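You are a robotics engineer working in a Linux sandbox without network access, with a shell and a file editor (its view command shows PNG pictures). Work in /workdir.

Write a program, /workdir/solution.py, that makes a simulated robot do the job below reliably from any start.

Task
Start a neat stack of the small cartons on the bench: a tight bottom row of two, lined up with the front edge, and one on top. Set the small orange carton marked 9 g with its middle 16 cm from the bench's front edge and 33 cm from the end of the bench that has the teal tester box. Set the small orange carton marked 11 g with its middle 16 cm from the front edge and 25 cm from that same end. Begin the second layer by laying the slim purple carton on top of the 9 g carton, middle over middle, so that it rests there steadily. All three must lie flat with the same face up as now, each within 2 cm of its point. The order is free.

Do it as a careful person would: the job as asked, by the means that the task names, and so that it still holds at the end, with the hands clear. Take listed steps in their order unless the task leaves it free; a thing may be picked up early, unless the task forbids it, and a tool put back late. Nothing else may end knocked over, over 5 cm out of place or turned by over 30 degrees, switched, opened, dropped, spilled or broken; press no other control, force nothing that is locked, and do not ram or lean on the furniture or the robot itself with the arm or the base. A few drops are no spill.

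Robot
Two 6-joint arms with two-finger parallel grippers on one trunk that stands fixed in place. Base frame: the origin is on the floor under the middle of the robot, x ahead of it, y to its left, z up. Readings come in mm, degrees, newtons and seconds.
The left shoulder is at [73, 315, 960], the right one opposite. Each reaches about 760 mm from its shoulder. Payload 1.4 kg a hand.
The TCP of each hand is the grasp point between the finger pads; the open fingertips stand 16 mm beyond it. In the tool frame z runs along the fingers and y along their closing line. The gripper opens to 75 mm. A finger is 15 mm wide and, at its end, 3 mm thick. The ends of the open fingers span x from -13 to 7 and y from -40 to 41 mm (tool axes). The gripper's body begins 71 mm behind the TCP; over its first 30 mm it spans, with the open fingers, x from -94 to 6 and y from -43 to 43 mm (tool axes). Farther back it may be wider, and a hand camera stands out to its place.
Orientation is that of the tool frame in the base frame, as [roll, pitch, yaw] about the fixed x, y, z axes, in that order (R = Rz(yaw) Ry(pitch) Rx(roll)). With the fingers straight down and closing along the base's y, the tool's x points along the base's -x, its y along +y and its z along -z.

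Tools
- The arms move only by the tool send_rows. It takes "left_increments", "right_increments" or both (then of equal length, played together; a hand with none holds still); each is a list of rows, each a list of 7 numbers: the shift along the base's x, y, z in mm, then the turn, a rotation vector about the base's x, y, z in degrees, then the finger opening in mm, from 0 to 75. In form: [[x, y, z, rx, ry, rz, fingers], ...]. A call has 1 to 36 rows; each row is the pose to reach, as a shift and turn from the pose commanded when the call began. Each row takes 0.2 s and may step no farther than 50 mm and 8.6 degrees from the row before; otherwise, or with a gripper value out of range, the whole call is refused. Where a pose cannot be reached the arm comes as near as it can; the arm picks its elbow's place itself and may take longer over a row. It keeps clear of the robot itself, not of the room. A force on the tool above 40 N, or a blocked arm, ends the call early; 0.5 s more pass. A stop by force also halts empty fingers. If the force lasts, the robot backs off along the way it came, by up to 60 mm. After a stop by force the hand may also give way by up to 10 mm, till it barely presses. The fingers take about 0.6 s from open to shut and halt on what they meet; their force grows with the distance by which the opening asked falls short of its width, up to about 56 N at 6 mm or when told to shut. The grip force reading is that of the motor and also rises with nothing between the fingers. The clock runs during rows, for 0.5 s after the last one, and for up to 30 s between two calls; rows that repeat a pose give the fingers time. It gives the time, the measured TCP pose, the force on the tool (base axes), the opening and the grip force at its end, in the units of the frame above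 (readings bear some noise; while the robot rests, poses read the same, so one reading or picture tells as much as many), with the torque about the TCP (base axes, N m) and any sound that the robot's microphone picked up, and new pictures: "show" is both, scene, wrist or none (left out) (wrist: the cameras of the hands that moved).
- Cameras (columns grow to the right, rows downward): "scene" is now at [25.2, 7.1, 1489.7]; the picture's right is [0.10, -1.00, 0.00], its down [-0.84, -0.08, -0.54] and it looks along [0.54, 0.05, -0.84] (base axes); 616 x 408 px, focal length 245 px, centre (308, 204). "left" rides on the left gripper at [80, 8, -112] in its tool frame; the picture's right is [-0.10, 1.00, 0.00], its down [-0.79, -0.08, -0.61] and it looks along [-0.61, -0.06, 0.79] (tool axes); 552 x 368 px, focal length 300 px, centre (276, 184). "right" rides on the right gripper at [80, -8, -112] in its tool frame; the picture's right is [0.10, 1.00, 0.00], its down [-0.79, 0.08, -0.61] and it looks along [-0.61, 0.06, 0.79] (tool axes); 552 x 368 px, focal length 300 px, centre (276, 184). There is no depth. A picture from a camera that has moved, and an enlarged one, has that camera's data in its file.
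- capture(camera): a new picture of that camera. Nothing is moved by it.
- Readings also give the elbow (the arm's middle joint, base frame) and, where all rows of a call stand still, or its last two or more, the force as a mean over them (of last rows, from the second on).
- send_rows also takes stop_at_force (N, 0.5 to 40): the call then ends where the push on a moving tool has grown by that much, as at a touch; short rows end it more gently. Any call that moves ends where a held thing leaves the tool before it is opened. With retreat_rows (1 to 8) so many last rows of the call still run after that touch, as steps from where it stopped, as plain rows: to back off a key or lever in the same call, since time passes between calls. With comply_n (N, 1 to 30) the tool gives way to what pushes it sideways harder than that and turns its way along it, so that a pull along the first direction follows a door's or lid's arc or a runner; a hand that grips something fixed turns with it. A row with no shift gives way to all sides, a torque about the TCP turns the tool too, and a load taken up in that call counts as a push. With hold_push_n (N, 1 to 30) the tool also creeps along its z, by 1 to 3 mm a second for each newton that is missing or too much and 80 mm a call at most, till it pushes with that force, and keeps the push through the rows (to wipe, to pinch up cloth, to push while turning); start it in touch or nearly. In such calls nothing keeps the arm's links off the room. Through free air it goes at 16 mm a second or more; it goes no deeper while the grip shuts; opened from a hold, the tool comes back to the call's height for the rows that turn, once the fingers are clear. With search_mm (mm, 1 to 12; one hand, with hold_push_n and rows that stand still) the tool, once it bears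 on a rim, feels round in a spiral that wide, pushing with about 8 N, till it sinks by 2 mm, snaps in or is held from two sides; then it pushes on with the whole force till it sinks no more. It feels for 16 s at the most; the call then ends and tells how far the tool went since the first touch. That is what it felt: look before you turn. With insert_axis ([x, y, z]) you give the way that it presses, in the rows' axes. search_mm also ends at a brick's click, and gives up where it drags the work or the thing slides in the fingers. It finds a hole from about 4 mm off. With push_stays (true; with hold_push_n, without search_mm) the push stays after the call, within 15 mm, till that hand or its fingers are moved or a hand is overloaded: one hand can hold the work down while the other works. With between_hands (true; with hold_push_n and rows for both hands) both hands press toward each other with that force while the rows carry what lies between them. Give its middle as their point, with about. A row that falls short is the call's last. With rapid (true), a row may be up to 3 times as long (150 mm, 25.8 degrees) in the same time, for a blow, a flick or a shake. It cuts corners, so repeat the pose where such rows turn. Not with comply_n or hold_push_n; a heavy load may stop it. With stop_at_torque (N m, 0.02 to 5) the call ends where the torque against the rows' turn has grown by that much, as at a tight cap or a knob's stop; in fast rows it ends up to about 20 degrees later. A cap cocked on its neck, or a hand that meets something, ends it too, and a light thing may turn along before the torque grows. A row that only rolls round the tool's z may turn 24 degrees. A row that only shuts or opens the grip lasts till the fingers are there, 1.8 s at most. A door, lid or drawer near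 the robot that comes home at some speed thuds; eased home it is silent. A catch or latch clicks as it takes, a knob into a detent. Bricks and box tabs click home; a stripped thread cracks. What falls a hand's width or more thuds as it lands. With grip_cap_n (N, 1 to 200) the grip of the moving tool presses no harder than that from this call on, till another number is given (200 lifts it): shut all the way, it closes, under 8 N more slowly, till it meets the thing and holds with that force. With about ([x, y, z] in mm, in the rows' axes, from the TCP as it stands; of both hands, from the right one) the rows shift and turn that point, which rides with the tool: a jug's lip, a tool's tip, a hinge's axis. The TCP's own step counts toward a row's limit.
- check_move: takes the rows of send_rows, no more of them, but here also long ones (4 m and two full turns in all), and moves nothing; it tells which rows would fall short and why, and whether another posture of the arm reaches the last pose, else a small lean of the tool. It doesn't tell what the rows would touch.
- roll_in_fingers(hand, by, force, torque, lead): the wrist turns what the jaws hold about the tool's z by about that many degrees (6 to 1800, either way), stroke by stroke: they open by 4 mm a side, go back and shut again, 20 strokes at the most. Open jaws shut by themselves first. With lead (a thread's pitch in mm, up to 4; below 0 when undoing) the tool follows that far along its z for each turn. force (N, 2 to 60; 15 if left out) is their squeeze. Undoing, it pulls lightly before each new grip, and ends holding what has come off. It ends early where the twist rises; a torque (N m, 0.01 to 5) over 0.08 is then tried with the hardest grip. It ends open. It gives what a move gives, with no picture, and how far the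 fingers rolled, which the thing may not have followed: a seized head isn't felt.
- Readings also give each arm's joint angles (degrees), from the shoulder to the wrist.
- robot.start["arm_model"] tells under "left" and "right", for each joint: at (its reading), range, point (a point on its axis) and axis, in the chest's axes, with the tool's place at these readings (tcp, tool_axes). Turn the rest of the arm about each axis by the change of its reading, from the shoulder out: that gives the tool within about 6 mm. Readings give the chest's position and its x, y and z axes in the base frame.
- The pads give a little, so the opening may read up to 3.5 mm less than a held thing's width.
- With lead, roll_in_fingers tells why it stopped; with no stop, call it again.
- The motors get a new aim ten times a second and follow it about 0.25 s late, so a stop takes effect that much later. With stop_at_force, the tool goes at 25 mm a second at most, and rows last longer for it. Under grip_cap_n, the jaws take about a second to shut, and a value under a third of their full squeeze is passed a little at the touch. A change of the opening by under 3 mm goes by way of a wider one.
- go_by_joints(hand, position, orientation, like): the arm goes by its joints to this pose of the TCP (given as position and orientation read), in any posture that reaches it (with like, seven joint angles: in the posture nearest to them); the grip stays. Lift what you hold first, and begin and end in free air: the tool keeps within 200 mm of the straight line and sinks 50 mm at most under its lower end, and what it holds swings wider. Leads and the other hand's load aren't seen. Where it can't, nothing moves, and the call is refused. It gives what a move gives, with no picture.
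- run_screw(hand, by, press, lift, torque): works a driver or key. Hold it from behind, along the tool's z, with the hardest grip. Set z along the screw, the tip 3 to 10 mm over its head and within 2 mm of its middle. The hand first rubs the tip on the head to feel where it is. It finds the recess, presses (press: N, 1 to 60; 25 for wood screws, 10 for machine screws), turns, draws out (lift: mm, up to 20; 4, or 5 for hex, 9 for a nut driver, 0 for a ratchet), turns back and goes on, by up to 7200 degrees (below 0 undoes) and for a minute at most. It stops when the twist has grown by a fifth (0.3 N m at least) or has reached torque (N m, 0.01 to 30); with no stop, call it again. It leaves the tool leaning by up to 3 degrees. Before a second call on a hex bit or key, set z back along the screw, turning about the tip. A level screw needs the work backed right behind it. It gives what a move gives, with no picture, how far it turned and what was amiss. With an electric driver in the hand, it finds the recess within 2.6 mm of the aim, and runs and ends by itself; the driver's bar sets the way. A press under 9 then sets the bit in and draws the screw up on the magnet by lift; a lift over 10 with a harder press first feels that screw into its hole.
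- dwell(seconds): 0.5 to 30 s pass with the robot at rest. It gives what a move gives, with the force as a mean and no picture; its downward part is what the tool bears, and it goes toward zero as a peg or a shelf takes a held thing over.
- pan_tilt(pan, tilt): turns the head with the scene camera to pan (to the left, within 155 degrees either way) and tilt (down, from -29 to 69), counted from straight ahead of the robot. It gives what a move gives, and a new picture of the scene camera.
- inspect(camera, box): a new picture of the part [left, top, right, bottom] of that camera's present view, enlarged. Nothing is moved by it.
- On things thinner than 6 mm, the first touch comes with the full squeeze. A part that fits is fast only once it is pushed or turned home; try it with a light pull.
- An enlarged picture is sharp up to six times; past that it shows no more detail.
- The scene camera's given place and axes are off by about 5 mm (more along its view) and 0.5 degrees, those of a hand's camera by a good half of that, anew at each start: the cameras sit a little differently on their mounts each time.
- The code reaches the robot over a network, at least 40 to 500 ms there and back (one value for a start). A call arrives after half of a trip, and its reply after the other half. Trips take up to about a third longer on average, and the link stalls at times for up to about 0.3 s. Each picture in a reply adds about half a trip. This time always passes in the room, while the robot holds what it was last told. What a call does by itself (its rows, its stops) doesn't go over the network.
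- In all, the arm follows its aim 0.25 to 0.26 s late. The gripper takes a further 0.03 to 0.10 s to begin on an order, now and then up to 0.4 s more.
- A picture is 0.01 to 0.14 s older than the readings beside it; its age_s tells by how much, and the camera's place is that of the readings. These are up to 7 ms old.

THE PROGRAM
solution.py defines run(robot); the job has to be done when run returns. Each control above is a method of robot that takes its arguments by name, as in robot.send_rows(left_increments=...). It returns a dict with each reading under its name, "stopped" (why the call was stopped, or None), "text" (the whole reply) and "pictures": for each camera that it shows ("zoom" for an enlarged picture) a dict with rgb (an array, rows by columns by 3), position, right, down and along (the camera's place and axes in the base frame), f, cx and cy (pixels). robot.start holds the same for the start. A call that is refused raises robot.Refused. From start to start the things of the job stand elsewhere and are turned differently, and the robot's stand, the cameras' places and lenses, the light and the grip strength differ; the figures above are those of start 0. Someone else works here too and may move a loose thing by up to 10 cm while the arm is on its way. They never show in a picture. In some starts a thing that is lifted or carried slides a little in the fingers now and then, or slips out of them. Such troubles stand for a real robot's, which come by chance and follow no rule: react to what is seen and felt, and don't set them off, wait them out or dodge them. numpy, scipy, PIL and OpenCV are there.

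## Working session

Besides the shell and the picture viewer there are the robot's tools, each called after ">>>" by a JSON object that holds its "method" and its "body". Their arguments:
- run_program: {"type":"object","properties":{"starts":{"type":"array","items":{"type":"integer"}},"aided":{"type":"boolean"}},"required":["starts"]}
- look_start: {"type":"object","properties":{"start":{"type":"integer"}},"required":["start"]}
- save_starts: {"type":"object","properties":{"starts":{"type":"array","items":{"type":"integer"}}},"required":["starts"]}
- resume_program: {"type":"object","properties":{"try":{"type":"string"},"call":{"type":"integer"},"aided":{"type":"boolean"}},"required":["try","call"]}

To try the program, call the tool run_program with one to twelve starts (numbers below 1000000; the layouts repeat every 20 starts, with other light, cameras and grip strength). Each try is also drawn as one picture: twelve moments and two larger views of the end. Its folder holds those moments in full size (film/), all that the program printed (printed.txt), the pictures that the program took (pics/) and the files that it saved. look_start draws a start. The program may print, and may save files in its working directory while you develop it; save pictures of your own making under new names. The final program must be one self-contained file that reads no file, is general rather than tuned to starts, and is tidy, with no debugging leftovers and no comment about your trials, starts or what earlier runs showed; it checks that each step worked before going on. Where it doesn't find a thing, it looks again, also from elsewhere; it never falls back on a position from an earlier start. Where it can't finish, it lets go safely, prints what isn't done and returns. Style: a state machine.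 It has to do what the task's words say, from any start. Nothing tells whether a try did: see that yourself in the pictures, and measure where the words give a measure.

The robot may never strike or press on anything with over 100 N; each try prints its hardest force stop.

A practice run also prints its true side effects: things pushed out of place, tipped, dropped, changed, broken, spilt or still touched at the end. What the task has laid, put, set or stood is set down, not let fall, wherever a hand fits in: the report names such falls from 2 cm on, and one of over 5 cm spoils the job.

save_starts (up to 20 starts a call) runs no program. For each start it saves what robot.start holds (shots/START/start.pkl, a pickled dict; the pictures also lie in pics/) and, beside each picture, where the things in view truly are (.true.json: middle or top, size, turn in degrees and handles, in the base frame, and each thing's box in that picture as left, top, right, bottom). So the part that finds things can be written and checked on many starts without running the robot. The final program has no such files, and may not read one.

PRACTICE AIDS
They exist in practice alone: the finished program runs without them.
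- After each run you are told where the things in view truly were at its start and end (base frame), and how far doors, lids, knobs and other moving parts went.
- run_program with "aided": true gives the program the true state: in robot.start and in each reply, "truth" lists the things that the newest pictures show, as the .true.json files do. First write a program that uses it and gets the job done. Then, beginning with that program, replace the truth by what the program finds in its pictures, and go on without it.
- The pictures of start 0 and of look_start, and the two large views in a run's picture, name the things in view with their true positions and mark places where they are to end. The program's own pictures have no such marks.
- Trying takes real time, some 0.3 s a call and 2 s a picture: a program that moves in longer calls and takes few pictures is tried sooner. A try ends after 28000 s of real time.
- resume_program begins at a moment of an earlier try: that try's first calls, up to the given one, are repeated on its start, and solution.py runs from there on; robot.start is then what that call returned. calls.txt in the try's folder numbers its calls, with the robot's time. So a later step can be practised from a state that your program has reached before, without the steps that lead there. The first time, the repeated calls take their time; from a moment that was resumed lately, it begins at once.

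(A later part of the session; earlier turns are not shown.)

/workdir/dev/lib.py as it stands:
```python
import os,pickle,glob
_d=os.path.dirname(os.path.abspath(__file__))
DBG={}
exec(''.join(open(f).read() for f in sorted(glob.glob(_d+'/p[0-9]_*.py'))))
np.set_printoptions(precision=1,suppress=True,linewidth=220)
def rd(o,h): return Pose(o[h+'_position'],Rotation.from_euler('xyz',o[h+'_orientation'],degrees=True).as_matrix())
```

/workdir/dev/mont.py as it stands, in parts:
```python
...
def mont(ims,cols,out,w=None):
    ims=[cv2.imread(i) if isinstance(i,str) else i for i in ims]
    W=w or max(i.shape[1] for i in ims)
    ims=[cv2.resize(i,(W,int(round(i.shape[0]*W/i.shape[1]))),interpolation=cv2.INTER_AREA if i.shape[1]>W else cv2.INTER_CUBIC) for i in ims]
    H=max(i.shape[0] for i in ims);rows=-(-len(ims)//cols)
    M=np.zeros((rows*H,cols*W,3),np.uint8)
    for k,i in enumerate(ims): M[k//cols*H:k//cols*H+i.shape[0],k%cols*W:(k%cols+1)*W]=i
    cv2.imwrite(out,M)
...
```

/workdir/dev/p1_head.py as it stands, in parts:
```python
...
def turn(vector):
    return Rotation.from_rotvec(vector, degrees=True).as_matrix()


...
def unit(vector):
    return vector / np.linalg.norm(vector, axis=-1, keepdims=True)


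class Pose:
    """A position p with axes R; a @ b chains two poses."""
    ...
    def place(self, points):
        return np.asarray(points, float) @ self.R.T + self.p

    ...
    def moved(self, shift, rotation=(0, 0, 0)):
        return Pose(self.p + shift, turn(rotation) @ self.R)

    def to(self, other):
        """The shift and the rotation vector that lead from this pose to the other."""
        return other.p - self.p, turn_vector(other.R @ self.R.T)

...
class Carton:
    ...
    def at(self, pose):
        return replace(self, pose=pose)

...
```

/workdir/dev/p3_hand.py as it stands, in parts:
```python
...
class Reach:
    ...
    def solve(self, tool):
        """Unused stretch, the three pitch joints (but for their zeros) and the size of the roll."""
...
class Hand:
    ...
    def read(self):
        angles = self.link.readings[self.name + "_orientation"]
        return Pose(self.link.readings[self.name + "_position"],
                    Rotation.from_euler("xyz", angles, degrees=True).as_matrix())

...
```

```bash
cd /workdir/runs/004_start0; python3 - <<'E'
import re
L=open('trace.txt').read().split('\n')
out=[];last=None
for l in L[190:]:
    m=re.match(r'\s+\[(\d+)\] fit',l)
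    if m:
        if m.group(1)==last: continue
        last=m.group(1)
    else: last=None
    if l.strip().startswith('miss'): continue
    out.append(l[:150])
print(len(out))
print('\n'.join(out[:215]))
E
```

```text
448
      [66] fit orange q0.69 d[  1.3  -9.1   0.7 -11.1  -1.   -0.7] at[459.1  -0.6 813. ] yaw89.0
      grain 0.67 d[-2.4  2.  -0.5  0.1  0.2  0.5]
    [67] t116.0 r n2 d[ 3.4 -1.7  6.5 -0.7  0.3  0.4  0. ] -> p[461.1   8.5 828.6] F[-4.9 -3.2 -0.7] w49.7 g22.8  
    [68] t117.2 r n2 d[-0.6 -0.9 -1.9 -0.8  0.6  0.6  0. ] -> p[462.    8.7 831. ] F[-6.1 -3.9 -1.1] w49.7 g23.1  
    [69] t118.5 r n2 d[-1.5 -1.1 -4.3 -0.4  0.4  0.1  0. ] -> p[461.7   8.1 828.7] F[-0.3  0.4  0.1] w49.7 g22.9  
      [70] fit orange q0.64 d[-1.1 -0.9 -0.4 -0.9  1.1  0.4] at[460.2  -0.8 820.6] yaw90.6
      grain 0.77 d[ 0.3 -0.1  0.5  0.  -0.1 -0.2]
    [71] t123.2 r n15 d[-40.5 -26.7 -15.9 -36.   -0.3   0.1   0. ] -> p[444.9  -1.6 832.7] F[4.  3.7 7.5] w49.7 g22.4  ['right hand out of reach, appr
    [72] t125.1 r n5 d[-23.7 -17.  -19.9  -8.7   2.7  -1.    0. ] -> p[434.2 -10.6 832. ] F[ 2.3  2.1 12. ] w49.8 g23.7  
    [73] t126.1 r n7 d[-11.9  -7.1 -29.2  -3.    4.2  -0.5   0. ] -> p[433.8 -11.1 831.9] F[ 2.3  1.9 11.5] w49.8 g23.1  ['right hand out of reach, ap
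    [74] t128.1 r n7 d[-11.5  -6.6 -29.1  -2.8   4.1  -0.5   0. ] -> p[422.7 -26.7 820.4] F[0.9 0.7 0.7] w49.8 g22.8 STOP stopped in row 5 (right hand
    [75] t130.5 r n9 d[ -0.4   9.  -17.6   1.7   0.8  -1.    0. ] -> p[423.6 -26.3 820.3] F[4.5 5.8 0.7] w49.8 g23.3 STOP stopped in row 8 (right hand
      [76] fit orange q0.93 d[  0.7  -1.1 -13.8  -1.5   2.1   0.4] at[423.3 -39.8 812.9] yaw91.0
      grain 0.75 d[ 0.5  2.9 -0.7  0.2 -1.9 -0.5]
    [77] t133.4 r n5 d[-0.4  7.8  7.1  2.7  0.1 -0.5  0. ] -> p[422.2 -17.5 821. ] F[ 0.7  1.1 -0.8] w49.8 g22.7  
    [78] t134.7 r n5 d[ 1.  -1.   6.4 -1.3 -0.4  0.5  0. ] -> p[424.6 -16.3 826.4] F[-5.2 -5.8 -1.1] w49.8 g22.5  ['right hand out of reach, approache
    [79] t136.4 r n4 d[-1.4 -2.2  1.  -1.8  0.1  0.5  0. ] -> p[419.6 -19.6 821.8] F[-2.3 -3.3 -0.5] w49.8 g23.1  
      [80] fit orange q0.94 d[-0.3 -0.1  0.1  0.  -0.   0. ] at[419.5 -29.9 813.4] yaw90.0
      grain 0.74 d[ 1.8 -1.4 -0.2  0.1  0.3 -0.3]
    [81] t138.6 r n5 d[ 2.7  3.1  5.7 -0.4 -0.8  0.2  0. ] -> p[419.8 -19.7 822. ] F[ 2.1  1.5 -2. ] w49.8 g22.6  ['right hand out of reach, approache
    [82] t140.4 r n5 d[ 2.5  3.2  5.5 -0.4 -0.8  0.2  0. ] -> p[420.  -19.5 825.1] F[ 2.6  3.3 -1.8] w49.8 g22.9  
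    [83] t141.5 r n8 d[ 3.7  4.1 -7.6  0.  -0.3 -0.1  0. ] -> p[420.  -19.5 825.1] F[ 3.2  3.3 -1.6] w49.8 g22.4  ['right hand out of reach, approache
    [84] t144.0 r n8 d[ 3.7  4.1 -7.6  0.  -0.3 -0.1  0. ] -> p[425.3 -13.6 823.9] F[-4.6 -5.  -0.1] w49.8 g22.8  
    [85] t146.2 r n7 d[-1.6 -1.8 -6.4 -0.6  0.7 -0.1  0. ] -> p[424.3 -15.  820.1] F[-5.7 -5.6 -0.3] w49.8 g23.3  
      [86] fit orange q0.94 d[0.1 0.3 0.3 0.1 0.2 0. ] at[426.3 -26.3 811.9] yaw90.1
      grain 0.73 d[-0.5  0.1  0.1  0.  -0.1  0.1]
    error [-0.2 -3.9  0.   0.1  0.5 -3.4] held [425.8 -26.2 812. ] yaw 90.1 tilt 0.6
    TRUE [425.0, -27.0, 812.0] -90.0 1
== release [86]
    [87] t148.7 r n2 d[ 0.  0.  0.  0.  0.  0. 64.] -> p[424.7 -15.7 821.4] F[-3.4 -4.4  0.1] w64.7 g0.2  
== retreat [87]
    [88] t149.8 r n8 d[-24.3  -7.8  88.6   0.    0.    0.   64. ] -> p[424.7 -15.7 821.4] F[-3.9 -5.2  0.5] w64.7 g0.1  ['right hand out of reach, app
== survey [88]
    [89] t154.0 r n17 d[-254.5 -490.4  178.6    9.3  -14.8 -119.    75. ] -> p[ 167.6 -508.3  995.3] F[-1.4  3.9 -3.3] w74.7 g0.1  
      [91] fit orange q0.90 d[ 0.1 -0.5 -0.  -0.  -0.  -0.5] at[415.8 -33.8 811. ] yaw74.5
      [92] fit orange q0.99 d[-0.1  0.1 -0.   0.   0.  -3.1] at[460.6  76.6 811. ] yaw-90.1
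      [93] fit purple q0.77 d[ 1.4  1.  -0.   0.  -0.  -3.3] at[594.8  65.2 811.5] yaw-0.3
    11 g carton [415.8 -33.8 811. ] yaw 74.5 tilt 0.0 off [-44.2 -33.4  -0. ]
    9 g carton [460.6  76.6 811. ] yaw -90.1 tilt 0.0 off [ 0.5 -3.  -0. ]
    purple carton [594.8  65.2 811.5] yaw -0.3 tilt 0.0 off [134.2 -11.4 -22. ]
== choose [93]
    plan 11 g carton right c0.1 lean20 s0 o75.0 h25 goal[460.1  -0.4 811. ] 90
== approach [94]
    [95] t166.9 r n20 d[ 244.4  464.8 -107.1   11.   -22.   103.7   75. ] -> p[415.  -44.8 895.8] F[0.8 0.  1.9] w74.7 g0.1  
      [96] fit orange q0.90 d[ 1.5  1.3 -1.4  0.3 -1.6 -0.3] at[421.3 -32.6 809.6] yaw74.2
    [97] t169.0 r n3 d[  0.2   1.9 -17.2  -0.3  -0.6  -0.2  75. ] -> p[414.1 -41.6 877. ] F[-0.3 -0.5  0.9] w74.7 g0.1  
    [98] t170.3 r n2 d[ 1.1 -1.3  1.6 -0.2 -0.2 -0.4 75. ] -> p[413.3 -43.7 874.9] F[-4.3 -3.  -0.8] w74.7 g0.2  
    [99] t171.6 r n2 d[ 1.9  0.8  3.7  0.5 -0.5 -0.1 75. ] -> p[414.3 -43.4 875.3] F[ 0.3  0.7 -0.4] w74.7 g0.0  
      [100] fit orange q0.00 d[  1.3   3.4   0.3   0.1   0.3 -11.2] at[408.2 -19.4 811.3] yaw69.3
== retreat [100]
    [101] t174.7 r n8 d[ -4.  -14.5  87.4   0.    0.    0.   75. ] -> p[411.1 -55.8 955.4] F[-1.4 -0.3 -3.1] w74.7 g0.0  
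== survey [101]
    [102] t178.5 r n15 d[-237.9 -449.6   42.9   -8.6   20.2 -102.8   75. ] -> p[ 176.8 -503.4 1005.7] F[-1.2  2.1 -2.6] w74.7 g0.1  
      [104] fit orange q0.97 d[-4.9 -0.7 -0.   0.   0.  -3.1] at[460.6  76.6 811. ] yaw-90.1
      [105] fit orange q0.84 d[-0.9  0.3 -0.  -0.  -0.   2.8] at[388.7  27.6 811. ] yaw74.8
      [106] fit purple q0.77 d[ 1.4  1.  -0.   0.  -0.  -3.3] at[594.8  65.2 811.5] yaw-0.3
    9 g carton [460.6  76.6 811. ] yaw -90.1 tilt 0.0 off [ 0.4 -2.9 -0. ]
    11 g carton [388.7  27.6 811. ] yaw 74.8 tilt 0.0 off [-71.4  28.1  -0. ]
    purple carton [594.8  65.2 811.5] yaw -0.3 tilt 0.0 off [134.2 -11.4 -22. ]
== choose [106]
    plan 11 g carton right c0.6 lean20 s0 o75.0 h38 goal[460.1  -0.5 811. ] 90
== approach [107]
    [108] t189.8 r n20 d[ 211.2  521.8 -119.1   11.6  -19.9  102.8   75. ] -> p[387.2  15.8 894.7] F[ 0.2 -0.4  1.4] w74.7 g0.1  
      [109] fit orange q0.86 d[-0.3 -1.4  1.3 -0.1 -0.6  2.6] at[388.4  28.2 812.3] yaw74.4
    [110] t191.8 r n3 d[ -0.4   3.4 -14.9  -1.9  -1.8  -0.2  75. ] -> p[386.4  20.3 878.8] F[0.7 0.8 1.6] w74.7 g0.0  
      [111] fit orange q0.91 d[ 1.2  1.3 -0.5  0.3  0.  -0.2] at[388.8  27.9 810.5] yaw74.6
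== grasp [111]
    [112] t195.8 r n5 d[  4.6  13.7 -56.8   0.3  -0.5  -0.3  75. ] -> p[391.6  33.7 822.3] F[-0.2 -0.5  2. ] w74.7 g0.0  
      [113] fit orange q0.76 d[ 1.5  0.7  0.7 -0.5 -0.2 -0.5] at[388.1  28.2 811.7] yaw74.3
    [114] t199.2 r n2 d[0. 0. 0. 0. 0. 0. 0.] -> p[391.4  34.6 821.9] F[0.7 1.1 2.4] w49.7 g22.1  
    error [-1.5 -6.1  0.3 -0.1  2.9 -2. ] held [389.6  27.3 811. ] yaw 74.8 tilt 0.0
    TRUE [391.0, 26.0, 811.0] -105.0 0
== carry [114]
    [115] t201.1 r n5 d[-0.9  0.2 38.  -0.   0.  -0.   0. ] -> p[387.1  29.9 843.2] F[-0.3 -0.6 -2.5] w49.7 g21.8  
    [116] t202.6 r n3 d[ 3.4  4.9 16.7  1.3 -1.5 -0.1  0. ] -> p[390.2  34.9 860.6] F[ 1.4  0.8 -2.1] w49.7 g22.7  
      [117] fit orange q0.80 d[ 0.9 -0.4  0.  -0.3  0.3 -0.1] at[389.3  27.2 849.7] yaw74.8
    [118] t206.0 r n10 d[ 70.2 -44.   -0.7   0.4  -0.1  15.1   0. ] -> p[460.1  -5.7 870. ] F[-0.1  0.6  0.7] w49.7 g21.9  
    error [-1.5 -6.1  0.3 -0.1  2.9 -2. ] held [459.8 -12.7 859.1] yaw 89.5 tilt 1.9
    TRUE [458.0, -12.0, 859.0] -90.0 2
== set_down [118]
      [119] fit orange q0.96 d[-0.   0.2  0.1 -0.1 -0.2  0.1] at[459.8 -12.5 859.2] yaw89.5
      grain 0.79 d[-1.1  1.   0.3 -0.1 -0.7 -0.6]
    [120] t208.5 r n3 d[  1.6  11.4 -10.5  -1.6   1.8   1.    0. ] -> p[464.9   4.3 860.7] F[-8.6 -5.6 -1.4] w49.7 g22.3  
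    [121] t210.2 r n4 d[ -3.2   1.4 -31.2  -0.3  -0.1   0.1   0. ] -> p[461.8   6.9 834.1] F[1.1 0.  0.8] w49.7 g22.1  
    [122] t211.4 r n2 d[-0.1 -1.2 -4.6 -0.3  0.  -0.3  0. ] -> p[459.6   4.9 825.2] F[-3.7 -3.1 -0.5] w49.7 g22.3  
    [123] t212.7 r n2 d[ 2.1  0.8  4.3  0.2 -0.7  0.1  0. ] -> p[460.8   5.2 825.3] F[-0.8 -0.3  0. ] w49.7 g22.6  
      [124] fit orange q0.60 d[ 0.1 -0.6 -0.   0.2 -0.7 -0. ] at[459.2  -1.6 814.8] yaw89.8
      grain 0.65 d[ 1.9 -1.8 -0.2 -0.2 -0.  -0.2]
    [125] t217.2 r n15 d[-53.2 -30.  -16.2 -36.9   6.2   2.2   0. ] -> p[442.7  -0.8 833.9] F[-1.4 -0.7  3.6] w49.7 g21.9  ['right hand out of reach, 
    [126] t218.8 r n6 d[-35.1 -24.  -24.8 -12.1   4.8  -1.1   0. ] -> p[433.8  -6.7 834. ] F[4.8 2.7 9.6] w49.7 g22.4  ['right hand out of reach, appr
    [127] t220.3 r n8 d[-25.2 -17.4 -34.9  -8.5   5.4  -0.8   0. ] -> p[432.4  -8.6 831.7] F[ 0.1 -2.9 10.7] w49.7 g22.2  ['right hand out of reach, a
    [128] t221.8 r n8 d[-23.8 -15.5 -32.6  -7.7   5.5  -0.6   0. ] -> p[426.4 -19.2 823.3] F[ 2.  -1.1 11.3] w49.8 g22.1  ['right hand out of reach, a
    [129] t223.6 r n8 d[-17.8  -4.9 -24.2  -4.    4.3  -0.7   0. ] -> p[424.6 -21.2 820.3] F[ 0.3 -2.6 11.5] w49.7 g24.8  ['right hand out of reach, a
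      [130] fit orange q0.98 d[ -1.7   2.4 -22.2  -3.3   7.3   1.3] at[424.8 -33.6 807.8] yaw92.0
      grain 0.73 d[ 2.9  2.2  2.6  0.1 -2.4 -0.6]
    [131] t226.4 r n5 d[-1.3  5.6  8.6  0.2 -0.7 -1.4  0. ] -> p[423.1 -21.8 820.7] F[ 5.8  3.6 10.8] w49.7 g24.3  
    [132] t227.5 r n5 d[ 0.2  6.2  8.2  0.5 -0.7 -0.4  0. ] -> p[422.8 -22.  820.7] F[ 5.1  3.4 10.5] w49.7 g24.3  ['right hand out of reach, approach
    [133] t229.4 r n5 d[ 0.5  6.4  8.2  0.5 -0.7 -0.3  0. ] -> p[413.7 -21.5 821.9] F[5.1 3.7 9.4] w49.7 g24.6  
      [134] fit orange q0.98 d[-0.6  0.2 -0.   0.5  0.4  0.1] at[416.3 -31.7 812.1] yaw89.5
      grain 0.70 d[-0.1 -0.2 -1.  -0.1  0.1  0. ]
    [135] t231.6 r n5 d[10.1  5.8  7.9  0.7 -2.1  0.4  0. ] -> p[413.2 -21.6 821.9] F[5.6 2.7 9.3] w49.7 g24.7  ['right hand out of reach, approached 
    [136] t232.7 r n5 d[10.6  5.9  7.9  0.7 -2.2  0.4  0. ] -> p[412.8 -21.7 821.9] F[-2.4 -5.4  7.3] w49.7 g24.4  ['right hand out of reach, approach
    [137] t235.2 r n8 d[12.4  7.1 -2.1  0.8 -2.3  0.4  0. ] -> p[413.7 -20.8 822.2] F[-3.7 -5.6  9. ] w49.7 g25.1  
      [138] fit orange q0.97 d[ 0.6 -0.1 -0.3  0.  -0.3 -0.1] at[416.8 -31.4 811.2] yaw89.1
      grain 0.71 d[-1.2  0.   0.5 -0.1  0.1  0. ]
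    [139] t238.0 r n5 d[10.2  4.8  7.4  1.3 -2.3  0.8  0. ] -> p[420.1 -15.4 821.6] F[-3.8 -4.2  6.2] w49.7 g24.0  
    [140] t239.9 r n5 d[ 3.8 -0.6  8.   0.3 -0.9  0.2  0. ] -> p[421.4 -15.3 822.2] F[3.8 3.2 4.1] w49.7 g24.0  
    [141] t241.5 r n4 d[ 2.5 -0.7  7.4  0.2 -0.6 -0.1  0. ] -> p[421.7 -16.3 822.7] F[2.5 2.3 2.5] w49.7 g24.3  
      [142] fit orange q0.98 d[-0.3  0.1  0.2  0.   0.1 -0. ] at[423.6 -26.6 812.3] yaw90.2
      grain 0.74 d[-1.2  1.2 -1.8  0.2  0.3  0.1]
    [143] t244.3 r n5 d[ 3.9 -0.8  8.5  0.1 -1.2 -0.4  0. ] -> p[422.7 -16.6 823.1] F[2.7 3.9 0.5] w49.7 g24.4  
    [144] t245.9 r n4 d[ 2.9 -0.5  8.1  0.1 -1.  -0.3  0. ] -> p[425.9 -15.6 826.6] F[ 5.3  5.7 -1.1] w49.7 g24.0  
    [145] t248.2 r n7 d[ 1.1 -0.4 -5.4 -0.6 -0.1 -0.2  0. ] -> p[427.3 -15.6 827. ] F[-2.9 -3.  -0.8] w49.7 g24.5  
    [146] t250.4 r n7 d[-0.3 -0.4 -5.8 -0.7  0.4 -0.   0. ] -> p[426.4 -16.8 823.7] F[4.2 5.4 2.1] w49.7 g24.4  
      [147] fit orange q0.98 d[ 0.1 -0.2 -0.1 -0.1  0.2  0.1] at[427.4 -26.  811.4] yaw90.0
      grain 0.73 d[-0.9  0.9 -0.4  0.2  0.1  0.1]
    error [-1.2 -2.8  0.3  0.   0.5 -3.2] held [426.5 -25.  811. ] yaw 90.1 tilt 0.3
    TRUE [426.0, -26.0, 812.0] -90.0 1
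== release [147]
    [148] t252.9 r n2 d[ 0.  0.  0.  0.  0.  0. 64.] -> p[426.3 -17.3 823.7] F[-1.7  0.9  0.5] w63.8 g0.0  
== retreat [148]
    [149] t253.9 r n8 d[-24.4  -8.   88.6   0.    0.    0.   64. ] -> p[426.3 -17.3 823.6] F[-0.7  0.7  1.2] w63.8 g0.1  ['right hand out of reach, ap
== survey [149]
    [150] t258.2 r n17 d[-255.1 -489.9  176.1    9.3  -14.4 -118.2   75. ] -> p[ 168.  -506.6  993.9] F[-1.6  2.4 -2.4] w74.8 g0.0  
      [152] fit orange q0.91 d[-1.5 -0.3  0.  -0.  -0.  -3.9] at[420.8 -30.7 811. ] yaw77.1
      [153] fit orange q0.99 d[-4.1 -1.5 -0.  -0.   0.  -3.1] at[460.6  76.6 811. ] yaw-90.1
      [154] fit purple q0.79 d[ 1.4  1.  -0.   0.  -0.  -3.3] at[594.8  65.2 811.5] yaw-0.3
    11 g carton [420.8 -30.7 811. ] yaw 77.1 tilt 0.0 off [-39.3 -30.2   0. ]
    9 g carton [460.6  76.6 811. ] yaw -90.1 tilt 0.0 off [ 0.5 -2.9 -0. ]
    purple carton [594.8  65.2 811.5] yaw -0.3 tilt 0.0 off [134.2 -11.4 -22. ]
== choose [154]
    plan 11 g carton right c0.1 lean20 s0 o75.0 h25 goal[460.1  -0.5 811. ] 90
== approach [155]
    [156] t270.6 r n21 d[ 250.7  464.7 -106.1   11.   -21.6  106.2   75. ] -> p[425.  -43.8 896.7] F[0.  1.1 2.2] w74.8 g0.1  
      [157] fit orange q0.92 d[ 0.4  0.8 -0.7  0.1 -2.2 -0.4] at[425.2 -27.9 810.3] yaw76.7
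    [158] t272.7 r n3 d[ -5.3   4.5 -17.5  -0.3  -1.2  -0.4  75. ] -> p[417.2 -40.2 872.9] F[2.1 1.  0.6] w74.8 g0.1  
    [159] t274.0 r n2 d[ 2.5  0.9  6.3  0.2 -0.7 -0.3 75. ] -> p[417.9 -40.4 874.2] F[-1.6 -1.9 -1.5] w74.8 g0.0  
    [160] t275.2 r n2 d[ 1.8  1.1  5.   0.3 -0.6  0.  75. ] -> p[419.2 -39.1 876.9] F[ 4.5  2.9 -0.5] w74.8 g0.0  
      [161] fit orange q0.92 d[-0.3 -0.5 -0.3  0.4 -0.1  0.1] at[421.4 -30.3 810.7] yaw77.2
== grasp [161]
    [162] t279.2 r n5 d[  4.6  14.9 -55.4   0.5  -0.5   0.4  75. ] -> p[427.3 -21.4 835.8] F[ 0.2 -0.5  2.2] w74.8 g0.1  
      [163] fit orange q0.82 d[-0.4 -0.5 -0.3 -0.1  0.8  0.2] at[420.4 -29.3 810.7] yaw77.3
    [164] t281.5 r n3 d[ -3.6  -1.3 -14.6  -0.7   2.3   0.2  75. ] -> p[422.5 -24.  818.8] F[-3.4 -2.5  1.5] w74.8 g0.0  
      [165] fit orange q0.60 d[ 0.1  1.4  0.2  0.1 -0.2  3. ] at[420.9 -31.3 811.2] yaw77.1
    [166] t283.3 r n2 d[ 1.3  0.7  2.6  0.2  0.1  0.2 75. ] -> p[422.9 -23.3 819.6] F[-3.1 -1.5  0.6] w74.8 g0.1  
      [167] fit orange q0.62 d[ 0.6 -0.7 -0.2  0.1  0.1 -3. ] at[421.4 -31.4 810.8] yaw77.1
    [168] t286.5 r n2 d[0. 0. 0. 0. 0. 0. 0.] -> p[423.7 -22.3 819.6] F[-1.4 -0.9  1. ] w49.8 g22.3  
    error [-3.5 -5.6  1.6 -0.6  2.  -3. ] held [419.6 -30.5 811. ] yaw 77.1 tilt 0.0
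    TRUE [421.0, -31.0, 811.0] -102.0 0
== carry [168]
    [169] t288.2 r n4 d[ 1.1 -0.3 25.   0.   0.   0.   0. ] -> p[419.5 -26.2 827.5] F[ 0.3  0.6 -2.7] w49.8 g21.8  
    [170] t289.7 r n3 d[ 5.3  3.6 17.1  1.2 -1.7  0.1  0. ] -> p[424.6 -22.7 846.4] F[-0.3 -0.1 -2.5] w49.8 g22.4  
      [171] fit orange q0.77 d[ 0.7 -1.   1.3 -0.8 -0.7 -1.1] at[421.3 -31.9 839.1] yaw76.0
    [172] t292.3 r n6 d[37.9 15.2 -3.   0.7  1.  13.9  0. ] -> p[466.2  -5.1 856.4] F[-5.7 -2.2 -1.3] w49.8 g22.3  
    error [-3.5 -5.6  1.6 -0.6  2.  -3. ] held [463.8 -13.8 849. ] yaw 89.7 tilt 1.9
    TRUE [464.0, -13.0, 848.0] -89.0 2
== set_down [172]
      [173] fit orange q0.88 d[ 0.8 -0.8  2.   2.1 -1.4 -1.4] at[464.6 -14.7 850.9] yaw88.4
      grain 0.80 d[ 1.   0.3 -0.8  0.4  0.2  0.4]
    [174] t295.1 r n4 d[ -5.4  14.2 -14.3  -4.    2.3   1.3   0. ] -> p[461.1   8.5 841.8] F[-4.5 -3.1 -0.5] w49.8 g22.1  
    [175] t296.6 r n3 d[ -0.3   0.6 -16.7  -0.6  -0.2  -0.5   0. ] -> p[463.7   9.9 829.1] F[ 0.4 -0.1  1.4] w49.8 g22.0  
    [176] t297.8 r n2 d[-2.9 -0.8 -4.  -0.4 -0.  -0.   0. ] -> p[461.6   9.1 825.2] F[ 0.7 -0.8  0.3] w49.8 g22.3  
      [177] fit orange q0.60 d[-1.1  0.5 -2.5 -2.4  1.1  1.7] at[459.7  -0.  816.6] yaw91.8
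      grain 0.76 d[ 2.1 -2.  -0.1 -0.1 -0.2 -0.3]
    [178] t300.8 r n3 d[-1.9  1.2  2.6  2.6 -1.2 -1.5  0. ] -> p[460.2   9.4 820.5] F[5.2 3.3 0.6] w49.8 g22.2  
    [179] t302.0 r n2 d[-0.5  0.9  7.3  1.1  0.2  0.   0. ] -> p[457.    9.6 821.5] F[ 5.1  4.3 -1.3] w49.8 g22.4  
    [180] t303.3 r n2 d[ 2.7  0.7 -3.7  0.6 -0.3 -0.   0. ] -> p[457.8   8.9 821.4] F[ 5.1  3.5 -0.6] w49.8 g22.3  
    [181] t304.5 r n2 d[ 1.9  1.4 -3.6  0.2 -0.   0.4  0. ] -> p[458.3  10.5 822.3] F[-4.7 -3.3 -1.3] w49.8 g22.3  
    [182] t305.8 r n2 d[ 1.4 -0.2 -4.5 -0.4 -0.1  0.1  0. ] -> p[460.9  12.6 821.5] F[-5.4 -3.7 -0.3] w49.8 g22.1  
      [183] fit orange q0.58 d[0.  0.5 0.6 1.7 0.2 0.4] at[461.3   2.5 813.2] yaw90.4
      grain 0.66 d[-1.1  0.7 -0.2 -0.   0.2  0.3]
    [184] t311.2 r n14 d[-30.1 -22.3 -11.5 -34.2  -0.8  -1.2   0. ] -> p[448.7   7.2 833.3] F[2.1 1.5 6.7] w49.8 g22.5  
    [185] t312.4 r n4 d[-17.9 -16.9 -23.3  -5.7   3.7  -1.2   0. ] -> p[448.2   5.7 832.1] F[ 2.2  3.2 10.1] w49.8 g21.9  ['right hand out of reach, a
    [186] t314.6 r n4 d[-17.4 -15.4 -22.1  -4.5   4.5  -1.1   0. ] -> p[437.8  -8.5 822.3] F[-0.7 -0.9 12. ] w49.8 g25.1  
      [187] fit orange q0.90 d[ -0.3   0.4 -17.6  -7.6   1.6   0.1] at[436.6 -22.1 813.6] yaw90.4
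      grain 0.72 d[ 2.7  3.3  2.5  0.5 -2.2 -0.5]
    [188] t317.5 r n4 d[5.2 5.2 3.6 6.1 2.7 0.2 0. ] -> p[438.2 -11.4 818.3] F[-5.  -3.1  9.2] w49.8 g24.9  
    [189] t318.9 r n3 d[ 4.8  8.1  7.6  3.5 -0.7 -0.7  0. ] -> p[438.6 -11.6 819.3] F[3.2 4.3 9.9] w49.5 g24.3  
    [190] t320.8 r n5 d[ 6.   9.5 -3.4  3.  -1.3 -1.1  0. ] -> p[439.5 -10.8 818.7] F[ 3.1  2.9 10. ] w49.5 g24.5  
      [191] fit orange q0.95 d[ 1.  -0.4 -0.7  3.   1.7  0.5] at[441.6 -20.7 811.3] yaw91.0
      grain 0.66 d[-2.1 -0.7 -0.5 -0.7  0.6  0.2]
    [192] t323.6 r n4 d[ 3.3  8.1  8.  -0.3 -3.5 -1.3  0. ] -> p[438.9  -7.8 818.7] F[4.9 2.8 7.7] w49.5 g24.8  
    [193] t325.1 r n3 d[ 3.9  5.1  8.  -0.3 -2.1  0.6  0. ] -> p[438.5  -6.7 819.4] F[5.5 4.3 5.2] w49.5 g24.9  
    [194] t326.6 r n3 d[ 4.3  4.   7.3 -0.2 -1.8  1.2  0. ] -> p[437.5   1.6 820. ] F[2.6 1.  3.7] w49.5 g25.0  
      [195] fit orange q0.82 d[-0.3  0.  -0.3 -0.4  1.3 -0.1] at[437.4  -9.1 811.9] yaw89.9
      grain 0.68 d[ 0.8 -2.4 -1.6  0.1  0.3 -0.4]
    [196] t329.1 r n3 d[ 8.   0.8  8.7 -0.  -3.   0.5  0. ] -> p[438.5   2.1 821.5] F[5.1 3.7 1.8] w49.5 g24.5  
    [197] t330.5 r n3 d[ 7.   0.3  7.2  0.3 -1.8  0.1  0. ] -> p[446.2   7.9 823.5] F[-3.6 -4.2 -0.9] w49.5 g24.9  
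    [198] t332.0 r n3 d[ 0.9 -4.3 -4.8 -1.   0.3  0.   0. ] -> p[447.6   5.9 823.1] F[-9.6 -8.8 -0.5] w49.5 g24.8  
    [199] t333.4 r n3 d[-0.5 -2.3 -4.4 -0.3  0.9 -0.2  0. ] -> p[448.3   6.  822.6] F[-1.   0.5  2.6] w49.5 g24.7  
    [200] t334.9 r n3 d[-1.2 -2.4 -3.9 -0.3  0.6 -0.3  0. ] -> p[448.3   5.4 822.6] F[3.2 6.2 4.5] w49.5 g25.1  
      [201] fit orange q0.77 d[ 0.1  0.  -0.2 -0.1 -0.   0. ] at[449.8  -7.5 812.7] yaw90.0
      grain 0.70 d[-2.5  3.1 -0.4  0.4  0.1  0.4]
    error [-2.5 -3.3  0.6 -0.1  1.1 -3. ] held [447.3  -4.4 812.2] yaw 90.4 tilt 0.9
    TRUE [447.0, -5.0, 813.0] -90.0 4
== release [201]
    [202] t337.8 r n2 d[ 0.  0.  0.  0.  0.  0. 64.] -> p[448.    5.7 824.7] F[-4.4 -3.2 -0.4] w64.3 g0.1  
== retreat [202]
    [203] t340.3 r n8 d[-24.8 -12.   89.6   0.    0.    0.   64. ] -> p[424.3 -14.4 892.3] F[9.1 8.7 1.2] w64.3 g0.1  
== survey [203]
    [204] t344.6 r n17 d[-251.8 -492.3  107.1    7.4   -6.8 -118.3   75. ] -> p[ 172.1 -504.8 1006.9] F[-1.   3.  -2.7] w74.4 g0.1  
      [206] fit orange q0.99 d[-1.3 -0.2 -0.   0.   0.  -4. ] at[460.1  79.7 811. ] yaw89.0
      [207] fit orange q0.76 d[-0.5 -1.   0.   0.  -0.  -4.1] at[446.9  -5.1 811. ] yaw88.9
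      [208] fit purple q0.73 d[ 0.9  1.1 -0.   0.  -0.  -3.3] at[594.8  65.1 811.5] yaw-0.3
    9 g carton [460.1  79.7 811. ] yaw 89.0 tilt 0.0 off [-0.1  0.1 -0. ]
    11 g carton [446.9  -5.1 811. ] yaw 88.9 tilt 0.0 off [-13.2  -4.7   0. ]
    purple carton [594.8  65.1 811.5] yaw -0.3 tilt 0.0 off [134.7 -14.5 -22. ]
== choose [208]
    plan 11 g carton right c0.0 lean20 s0 o75.0 h25 goal[460.1  -0.5 811. ] 90
== approach [209]
    [210] t356.0 r n22 d[ 276.9  488.7 -119.4   14.9  -19.6  118.2   75. ] -> p[450.9 -17.8 894.5] F[0.1 0.7 1.8] w74.4 g0.2  
      [211] fit orange q0.79 d[ 1.3 -0.  -1.   0.3 -0.5  0.3] at[448.2  -1.1 810. ] yaw89.2
    [212] t358.1 r n3 d[ -1.1   5.2 -16.   -0.8  -0.3  -0.1  75. ] -> p[449.3  -9.7 878.7] F[1.2 0.1 1.7] w74.4 g0.0  
    [213] t359.3 r n2 d[ 0.5 -2.9 -0.2 -0.2 -0.5 -0.3 75. ] -> p[447.6 -12.4 871.1] F[3.  0.6 0.3] w74.4 g0.0  
    [214] t360.6 r n2 d[ 2.2 -0.2  7.4  0.2 -0.8  0.2 75. ] -> p[448.4 -14.  871.6] F[-1.5 -1.3 -1.2] w74.4 g0.1  
```

```bash
cd /workdir/dev; cat > t10.py <<'E'
from lib import *
L=pickle.load(open('../runs/004_start0/log.pkl','rb'))
s=L[0][2]
for n in (71,74,88,): print(n,L[n][2]['text'][:700],'\n')
m=s['arm_model']['right']
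for k,v in m.items(): print(k,np.array(v))
E
python3 t10.py; grep -n "STOP" ../runs/004_start0/trace.txt | cut -c1-330
```

```text
71 t: 123.2
left_position: [173.6, 509.9, 1010.9]
left_orientation: [178.9, 2.1, -150.1]
left_wrist_force: [-0.4, -1.0, -1.1]
left_moment: [0.01, -0.03, 0.01]
left_gripper_width: 74.8
left_gripper_force: 0.0
left_joint angles: [-56.8, -0.8, 0.0, 98.0, 80.4, 90.1, -26.8]
left_elbow: [71.0, 312.3, 1224.4]
right_position: [444.9, -1.6, 832.7]
right_orientation: [-177.2, -7.3, -86.5]
right_wrist_force: [4.0, 3.7, 7.5]
right_moment: [0.31, 0.21, -0.06]
right_gripper_width: 49.7
right_gripper_force: 22.4
right_joint angles: [44.2, 73.2, 0.0, 23.9, 85.5, 97.3, -49.3]
right_elbow: [256.3, -110.5, 1034.0]
right hand out of reach, approached as far as the arm can: row 13 (row 13: joint 4 at its end (1 is 

74 t: 128.1
left_position: [173.9, 509.8, 1010.9]
left_orientation: [178.9, 2.2, -150.1]
left_wrist_force: [-0.4, -0.4, 0.5]
left_moment: [-0.01, -0.01, 0.03]
left_gripper_width: 74.8
left_gripper_force: 0.0
left_joint angles: [-56.7, -0.8, 0.0, 98.0, 80.3, 90.0, -26.8]
left_elbow: [71.0, 312.3, 1224.4]
right_position: [422.7, -26.7, 820.4]
right_orientation: [-179.2, -17.7, -86.5]
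right_wrist_force: [0.9, 0.7, 0.7]
right_moment: [-0.12, 0.0, 0.06]
right_gripper_width: 49.8
right_gripper_force: 22.8
right_joint angles: [45.8, 72.7, 0.0, 31.3, 87.6, 103.5, -46.4]
right_elbow: [250.5, -105.6, 1036.4]
right joints allow a turn about the tool's z of: [0.0, -70.0]
chest position: [0.0, 0.0, 959.9]
c 

88 t: 149.8
left_position: [174.0, 509.8, 1011.0]
left_orientation: [178.9, 2.2, -150.1]
left_wrist_force: [-1.0, -0.8, 0.0]
left_moment: [-0.01, -0.02, 0.02]
left_gripper_width: 74.8
left_gripper_force: 0.0
left_joint angles: [-56.7, -0.8, 0.0, 98.0, 80.3, 90.0, -26.8]
left_elbow: [71.0, 312.3, 1224.4]
right_position: [424.7, -15.7, 821.4]
right_orientation: [-178.9, -14.6, -87.1]
right_wrist_force: [-3.9, -5.2, 0.5]
right_moment: [0.1, 0.0, 0.01]
right_gripper_width: 64.7
right_gripper_force: 0.1
right_joint angles: [45.9, 73.5, 0.0, 28.2, 87.6, 101.4, -46.2]
right_elbow: [251.7, -101.8, 1034.4]
right hand out of reach, approached as far as the arm can: row 1 (row 1: joint 4 at its end (1 is  

at [46.2 20.9  0.  79.7 79.  89.7 46. ]
range [[-148.  173.]
 [ -88.  118.]
 [   0.    0.]
 [   2.  175.]
 [ -88.   88.]
 [   2.  178.]
 [-118.  118.]]
point [[  60.  -300.   -40.9]
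 [  73.8 -285.6    0. ]
 [  73.8 -285.6    0. ]
 [ 139.2 -217.5  246.6]
 [ 313.6  -35.8  260.3]
 [ 341.3   -7.   186.5]
 [ 313.9  -35.2  151. ]]
axis [[ 0.   0.   1. ]
 [-0.7  0.7  0. ]
 [ 0.   0.   0. ]
 [-0.7  0.7  0. ]
 [-0.7  0.7  0. ]
 [-0.7 -0.7 -0. ]
 [-0.   0.  -1. ]]
slides [False False False False False False False]
tcp [269.9 -34.2  20. ]
tool_axes [[-1. -0.  0.]
 [-0.  1.  0.]
 [-0.  0. -1.]]
230:    [74] t128.1 r n7 d[-11.5  -6.6 -29.1  -2.8   4.1  -0.5   0. ] -> p[422.7 -26.7 820.4] F[0.9 0.7 0.7] w49.8 g22.8 STOP stopped in row 5 (right hand): the force on the tool passed its limit at 40 N (the readings are from after the stop); the commanded pose is now the measured one 
232:    [75] t130.5 r n9 d[ -0.4   9.  -17.6   1.7   0.8  -1.    0. ] -> p[423.6 -26.3 820.3] F[4.5 5.8 0.7] w49.8 g23.3 STOP stopped in row 8 (right hand): the force on the tool changed by as much as was asked; the commanded pose now lies on the row's line, as far along as the tool got 
```

```bash
cd /workdir/dev; cat > t11.py <<'E'
from lib import *
import sys
class K:
    def __init__(s,m,chest):
        s.at=np.array(m['at']);s.P=chest.place(m['point']);s.A=np.array(m['axis'])@chest.R.T
        s.tool=chest@Pose(m['tcp'],np.array(m['tool_axes']).T);s.j=[0,1,3,4,5,6]
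    def fk(s,q):
        T=Pose([0,0,0],np.eye(3));ax=[];pt=[]
        for j in s.j:
            ax.append(T.R@s.A[j]);pt.append(T.place(s.P[j]))
            R=turn(unit(s.A[j])*(q[j]-s.at[j]));T=T@Pose(s.P[j]-R@s.P[j],R)
        t=T@s.tool
        J=np.array([np.r_[np.radians(np.cross(a,t.p-p)),a] for a,p in zip(ax,pt)]).T
        return t,J
def tracks(path):
    L=pickle.load(open(path,'rb'));s=L[0][2]
    chest=Pose(s['chest position'],np.array(s['chest axes']).T)
    out={}
    for h in('left','right'):
        k=K(s['arm_model'][h],chest);cmd=rd(s,h);rows=[];q0=np.array(s[h+'_joint angles'])
        for n,(c,kw,o) in enumerate(L):
            if c=='send_rows' and h+'_increments' in kw:
                r=kw[h+'_increments'][-1];cmd=cmd.moved(np.array(r[:3]),r[3:6])
                if o['stopped'] or 'out of reach' in o['text']: break
                q=np.array(o[h+'_joint angles']);t,J=k.fk(q);re=rd(o,h)
                e=np.linalg.solve(J,np.r_[re.to(cmd)])
                rows.append((n,q[k.j],(q-q0)[k.j],e,np.r_[t.to(re)],o[h+'_gripper_width']));q0=q
        out[h]=rows
    return out
if __name__=='__main__':
    np.set_printoptions(precision=2,suppress=True,linewidth=220,formatter={'float':lambda x:'%6.2f'%x})
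    for h,rows in tracks(sys.argv[1]).items():
        print(h)
        for n,q,dq,e,m,w in rows: print('%3d'%n,'dq',np.clip(dq,-9,9),'e',e,'q4 %.0f'%q[3],'fk',np.round(m[:3],1))
E
python3 t11.py ../runs/004_start0/log.pkl
```

```text
left
  1 dq [ -9.00  -1.40  -2.10   4.80  -0.50   9.00] e [ -0.37  -0.49  -0.58   0.41  -0.23   0.03] q4 80 fk [ -0.30   0.00   0.00]
  8 dq [  9.00   9.00  -1.30  -9.00  -6.90   9.00] e [  0.22   0.30   0.75  -0.35   0.14   0.27] q4 40 fk [  0.10   0.10   0.20]
 10 dq [  0.70  -0.10   6.30  -6.10   0.70   1.10] e [ -0.01  -0.42   0.07  -0.21   0.17   0.19] q4 34 fk [ -0.00  -0.30  -0.00]
 11 dq [ -0.10  -0.20  -0.20   0.10  -0.10   0.10] e [  0.03  -0.93  -0.38  -0.12   0.30   0.06] q4 34 fk [ -0.40   0.80   0.40]
 12 dq [  0.10  -0.90  -0.40   0.10   0.30   0.00] e [ -0.07  -0.59  -0.33  -0.24   0.19  -0.07] q4 34 fk [ -0.20   0.40   0.20]
 14 dq [  0.20   7.00   2.10  -9.00   0.00   0.10] e [  0.14   1.03  -0.46   0.18   0.23   0.30] q4 24 fk [ -0.30  -0.20  -0.10]
 16 dq [  0.30   2.60  -1.10   1.40   0.10   0.40] e [  0.12   0.82  -0.72   0.33   0.18   0.06] q4 25 fk [  0.10   0.50   0.40]
 18 dq [ -0.10   0.00  -0.10   0.00  -0.10   0.00] e [  0.14   0.82  -0.75   0.35   0.19   0.07] q4 25 fk [ -0.50   0.00  -0.10]
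 19 dq [  0.10  -0.70  -2.40   5.10   0.10   0.00] e [ -0.03  -1.05  -0.67   0.18   0.11  -0.07] q4 30 fk [ -0.20  -0.20   0.30]
 20 dq [ -0.10  -1.90  -0.30   0.10   0.00   0.00] e [ -0.07  -0.93  -0.44  -0.07   0.09  -0.11] q4 30 fk [ -0.20  -0.20   0.10]
 22 dq [  9.00   9.00  -9.00   9.00  -9.00  -9.00] e [  0.13   0.32  -0.38   0.01  -0.47  -0.16] q4 47 fk [  0.20   0.10   0.10]
 24 dq [  1.40   1.90  -1.70   0.70   0.70   0.40] e [  0.18   0.61  -0.77   0.32   0.27   0.14] q4 48 fk [ -0.30   0.30   0.10]
 25 dq [  0.10   1.50   0.80  -2.50   0.60   0.30] e [  0.13   0.59   0.06  -0.12   0.35   0.19] q4 46 fk [ -0.10   0.40   0.20]
 26 dq [ -0.10   0.10   0.90  -0.40   0.00   0.00] e [  0.14   0.46   0.00  -0.18   0.41   0.25] q4 45 fk [ -0.20   0.20  -0.00]
 27 dq [  0.00   0.10   0.00   0.10   0.00   0.00] e [  0.11   0.26   0.03  -0.38   0.41   0.29] q4 45 fk [  0.00  -0.20   0.60]
 29 dq [  0.00   0.00  -0.20   0.10   0.00   0.10] e [  0.09   0.09  -0.12  -0.30   0.41   0.44] q4 45 fk [  0.00   0.40  -0.20]
 30 dq [  0.00   0.00   0.00  -0.10   0.10   0.30] e [  0.07  -0.04  -0.30  -0.07   0.32   0.34] q4 45 fk [  0.10   0.30   0.00]
 31 dq [  0.00   0.30   0.00  -1.10   0.00   0.00] e [  0.01   0.38   0.52  -0.66   0.17   0.15] q4 44 fk [ -0.30   0.30   0.30]
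 32 dq [ -0.10   0.10   0.80  -0.70   0.00   0.00] e [  0.05   0.74   0.39  -0.32   0.08  -0.00] q4 43 fk [ -0.10   0.00  -0.10]
 34 dq [  0.10   0.00   0.20  -0.20   0.00   0.00] e [ -0.00   0.73   0.33  -0.27   0.09   0.05] q4 43 fk [  0.30   0.30   0.40]
 35 dq [ -1.60  -5.20  -8.40   9.00   0.00  -1.50] e [ -0.13  -0.95  -0.28   0.23  -0.22  -0.34] q4 59 fk [  0.50   0.60   0.20]
 36 dq [ -9.00  -9.00   9.00   9.00   9.00   9.00] e [  0.01   0.29  -0.21  -0.01   0.24   0.30] q4 80 fk [ -0.30  -0.10   0.00]
328 dq [  9.00   9.00  -9.00  -9.00   9.00   9.00] e [ -0.22   0.97  -1.02  -0.07   0.01  -0.00] q4 38 fk [  0.10   0.50   0.50]
330 dq [  0.20   0.30   0.50  -2.40   1.30  -0.10] e [ -0.01   0.92  -0.06   0.24   0.39   0.25] q4 36 fk [ -0.10   0.60   0.10]
331 dq [  0.10   0.10   1.00   0.10   0.30   0.10] e [  0.08   0.83  -0.16   0.48   0.43   0.49] q4 36 fk [ -0.00   0.50   0.30]
333 dq [ -0.30   9.00  -6.00  -3.40   0.70  -0.60] e [ -0.23   0.59  -0.05  -0.04   0.15   0.01] q4 32 fk [ -0.10   0.00   0.00]
335 dq [ -0.10  -0.20   1.40  -2.10   0.80  -0.20] e [ -0.33   0.14  -0.06   0.44   0.47   0.05] q4 30 fk [  0.30   0.40   0.40]
337 dq [ -0.10  -0.20   0.30  -0.30   0.00   0.00] e [ -0.59  -0.57   0.60   0.16   0.37  -0.24] q4 30 fk [ -0.20  -0.20  -0.10]
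339 dq [ -0.40  -0.30   0.60  -0.40   0.20  -0.50] e [ -0.18  -0.18  -0.21   0.64   0.24   0.19] q4 30 fk [ -0.60  -0.10  -0.30]
340 dq [  0.10  -0.70  -4.80   7.50   0.00   0.20] e [ -0.06  -1.29  -0.65   0.34   0.35   0.30] q4 37 fk [ -0.10  -0.10   0.50]
341 dq [  0.10  -1.40  -0.60   0.00   0.20   0.00] e [  0.03  -0.88  -0.79   0.17   0.25   0.45] q4 37 fk [  0.00   0.60  -0.20]
343 dq [ -6.10  -9.00   9.00   1.30  -9.00  -9.00] e [  0.04  -0.40  -0.41   0.03  -0.31   0.23] q4 38 fk [  0.20   0.10  -0.20]
345 dq [  0.30   0.10   0.00  -0.80   1.00   0.00] e [  0.43   0.18   0.41  -0.80   0.80   0.29] q4 38 fk [  0.40   0.30   0.60]
346 dq [  0.20   1.10   1.50  -2.30   1.10   0.10] e [  0.53   0.40   0.37  -0.68   0.78   0.26] q4 35 fk [ -0.20  -0.30   0.10]
347 dq [  0.20   0.20   0.00   0.00   0.10  -0.20] e [  0.50   0.40   0.36  -0.54   0.72   0.48] q4 35 fk [  0.20  -0.00   0.20]
349 dq [  0.30   0.10   0.20   0.10   0.00  -0.30] e [  0.42   0.64  -0.28   0.02  -0.01   0.43] q4 35 fk [  0.20   0.40   0.40]
350 dq [  0.00   0.30  -0.30   0.50  -0.30   0.00] e [  0.30   0.55  -0.63   0.14  -0.42   0.35] q4 36 fk [  0.10   0.00   0.30]
351 dq [ -0.10   0.70   0.00  -1.00  -0.40   0.00] e [  0.26   0.69  -0.03  -0.55  -0.44   0.19] q4 35 fk [  0.10  -0.20   0.40]
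352 dq [  0.00   0.10   0.00  -0.20   0.00   0.00] e [  0.21   0.66   0.59  -1.08  -0.45   0.02] q4 35 fk [ -0.10  -0.20  -0.10]
354 dq [  0.00   0.10   0.10  -0.10  -0.20   0.00] e [  0.22   0.59   0.56  -1.08  -0.29   0.17] q4 35 fk [  0.10  -0.00   0.30]
355 dq [ -3.30  -5.80  -7.80   9.00  -1.00  -4.10] e [  0.17  -0.92   0.19  -0.34  -0.30   0.36] q4 51 fk [ -0.50   0.00  -0.40]
356 dq [ -9.00  -9.00   9.00   9.00   9.00   9.00] e [ -0.16   0.29  -0.26   0.44   0.41   0.45] q4 80 fk [ -0.10   0.30   0.40]
361 dq [ -9.00   7.70  -6.50   2.10   0.10  -9.00] e [ -0.30   0.18  -0.00   0.12   0.44  -0.33] q4 82 fk [  0.00  -0.10  -0.10]
371 dq [ -5.00  -5.30   6.20  -0.70   0.00  -5.80] e [ -0.20  -0.54   0.41   0.27   0.57  -0.10] q4 81 fk [ -0.00   0.00  -0.10]
right
  2 dq [ -9.00  -9.00   9.00   1.10   0.40  -9.00] e [  0.15   0.81  -0.37  -0.17  -0.08   0.15] q4 80 fk [  0.10  -0.10   0.40]
 42 dq [  9.00   9.00  -9.00  -9.00   9.00   9.00] e [ -0.39   0.61   0.87  -0.91  -0.25  -0.63] q4 45 fk [ -0.20   0.40   0.00]
 44 dq [  0.20   0.00   5.70  -7.20   1.10  -3.60] e [ -0.23   0.12   0.28  -0.34  -0.03  -0.48] q4 38 fk [  0.10  -0.30   0.10]
 45 dq [ -0.10   0.00  -0.10   0.10   0.00   0.00] e [  0.04  -0.51  -0.07   0.06   0.33  -0.24] q4 38 fk [ -0.30  -0.20  -0.20]
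 46 dq [  0.20   0.00  -0.30   0.60   0.30   0.00] e [  0.06  -1.08  -0.11  -0.03   0.27  -0.08] q4 39 fk [  0.10   0.20   0.40]
 48 dq [ -0.50   5.60   0.90  -8.20   0.00  -0.30] e [ -0.34   0.50   0.33  -0.66  -0.06  -0.28] q4 31 fk [  0.10   0.30   0.40]
 50 dq [ -0.50   2.20   0.10  -0.60   0.00  -0.30] e [ -0.25   0.61  -0.45   0.06   0.09  -0.05] q4 30 fk [  0.20   0.20   0.70]
 52 dq [ -0.10   0.10  -0.20  -0.10  -0.10   0.00] e [ -0.16   0.51  -0.31   0.21   0.21  -0.02] q4 30 fk [  0.00   0.20   0.50]
 53 dq [  0.00  -0.70  -1.90   4.70   0.00   0.00] e [ -0.11  -1.19  -0.80   0.30   0.16   0.02] q4 35 fk [  0.20   0.30   0.30]
 54 dq [  0.00  -1.50  -1.30   0.70   0.00   0.20] e [  0.02  -1.19  -0.32  -0.27   0.29   0.01] q4 35 fk [ -0.20  -0.20  -0.10]
 56 dq [ -0.30   9.00  -9.00   9.00  -9.00  -9.00] e [ -0.13   0.70  -0.99   0.52  -0.53  -0.47] q4 53 fk [  0.40  -0.00   0.50]
 58 dq [  3.10   9.00  -9.00   9.00   1.40  -2.40] e [  0.17   1.00  -1.48   0.87   0.31  -0.36] q4 67 fk [ -0.20   0.50   0.40]
 59 dq [  0.60   1.00   1.50  -2.40   1.60   0.20] e [  0.09   0.30   0.45  -0.43   0.09  -0.12] q4 65 fk [  0.00   0.20   0.30]
 60 dq [ -0.10  -0.50   1.40  -1.20  -0.10   0.00] e [  0.09   0.17   0.82  -0.48  -0.08   0.14] q4 64 fk [ -0.20   0.10   0.20]
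 61 dq [  0.00  -0.30   0.60  -0.50   0.00   0.00] e [  0.04   0.20   0.84  -0.22  -0.22   0.41] q4 63 fk [ -0.40   0.50   0.20]
 63 dq [ -0.10  -6.80   9.00  -9.00  -0.20   3.50] e [ -0.13  -0.27   0.13   1.01  -0.36   0.44] q4 51 fk [  0.40   0.30   0.30]
 64 dq [ -0.20   0.00  -0.30   2.00  -0.50   0.00] e [ -0.25  -0.86  -0.05   0.10  -0.41   0.33] q4 53 fk [  0.20   0.30   0.10]
 65 dq [ -0.10  -0.20   0.60  -1.60   0.00   0.20] e [ -0.28  -0.70   0.51  -1.19  -0.35   0.10] q4 52 fk [ -0.10   0.60   0.20]
 67 dq [ -0.30   0.00  -1.90   1.70   0.00  -0.30] e [ -0.22   0.38  -1.20   0.58  -0.14  -0.48] q4 53 fk [ -0.00   0.30   0.30]
 68 dq [  0.10   0.70  -1.80   1.70   0.20  -0.50] e [ -0.19   0.83  -1.11   0.67  -0.08  -0.56] q4 55 fk [  0.50   0.10   0.90]
 69 dq [ -0.10   0.60  -0.90   0.80   0.00  -0.40] e [ -0.13   0.65  -0.34   0.11   0.04  -0.24] q4 56 fk [ -0.40   0.40  -0.30]
```

```bash
cd /workdir/dev; cat mont.py; cat > t12.py <<'E'
from lib import *
from mont import mont
L=pickle.load(open('../runs/004_start0/log.pkl','rb'))
ims=[]
for n in (17,21,51,55,62,70):
    o=L[n][2];p=list(o['pictures'].values())[0];ims.append(p['rgb'])
mont(ims,3,'/tmp/m.png',1650)
E
python3 t12.py
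```

```text
import sys,cv2,numpy as np
def mont(ims,cols,out,w=None):
    ims=[cv2.imread(i) if isinstance(i,str) else i for i in ims]
    W=w or max(i.shape[1] for i in ims)
    ims=[cv2.resize(i,(W,int(round(i.shape[0]*W/i.shape[1]))),interpolation=cv2.INTER_AREA if i.shape[1]>W else cv2.INTER_CUBIC) for i in ims]
    H=max(i.shape[0] for i in ims);rows=-(-len(ims)//cols)
    M=np.zeros((rows*H,cols*W,3),np.uint8)
    for k,i in enumerate(ims): M[k//cols*H:k//cols*H+i.shape[0],k%cols*W:(k%cols+1)*W]=i
    cv2.imwrite(out,M)
if __name__=='__main__':
    mont(sys.argv[4:],int(sys.argv[2]),sys.argv[1],int(sys.argv[3]))
```

View /tmp/m.png

```text
read_image /tmp/m.png failed: ret.returncode=1, ret.stderr=b'convert: the picture is 4950x2200 pixels; each side may be at most 4096\n'
```

```bash
cd /workdir/dev; sed -i "s/ims.append(p\['rgb'\])/ims.append(np.ascontiguousarray(p['rgb'][...,::-1]))/; s/1650/552/" t12.py; python3 t12.py
```

```text
(no output)
```

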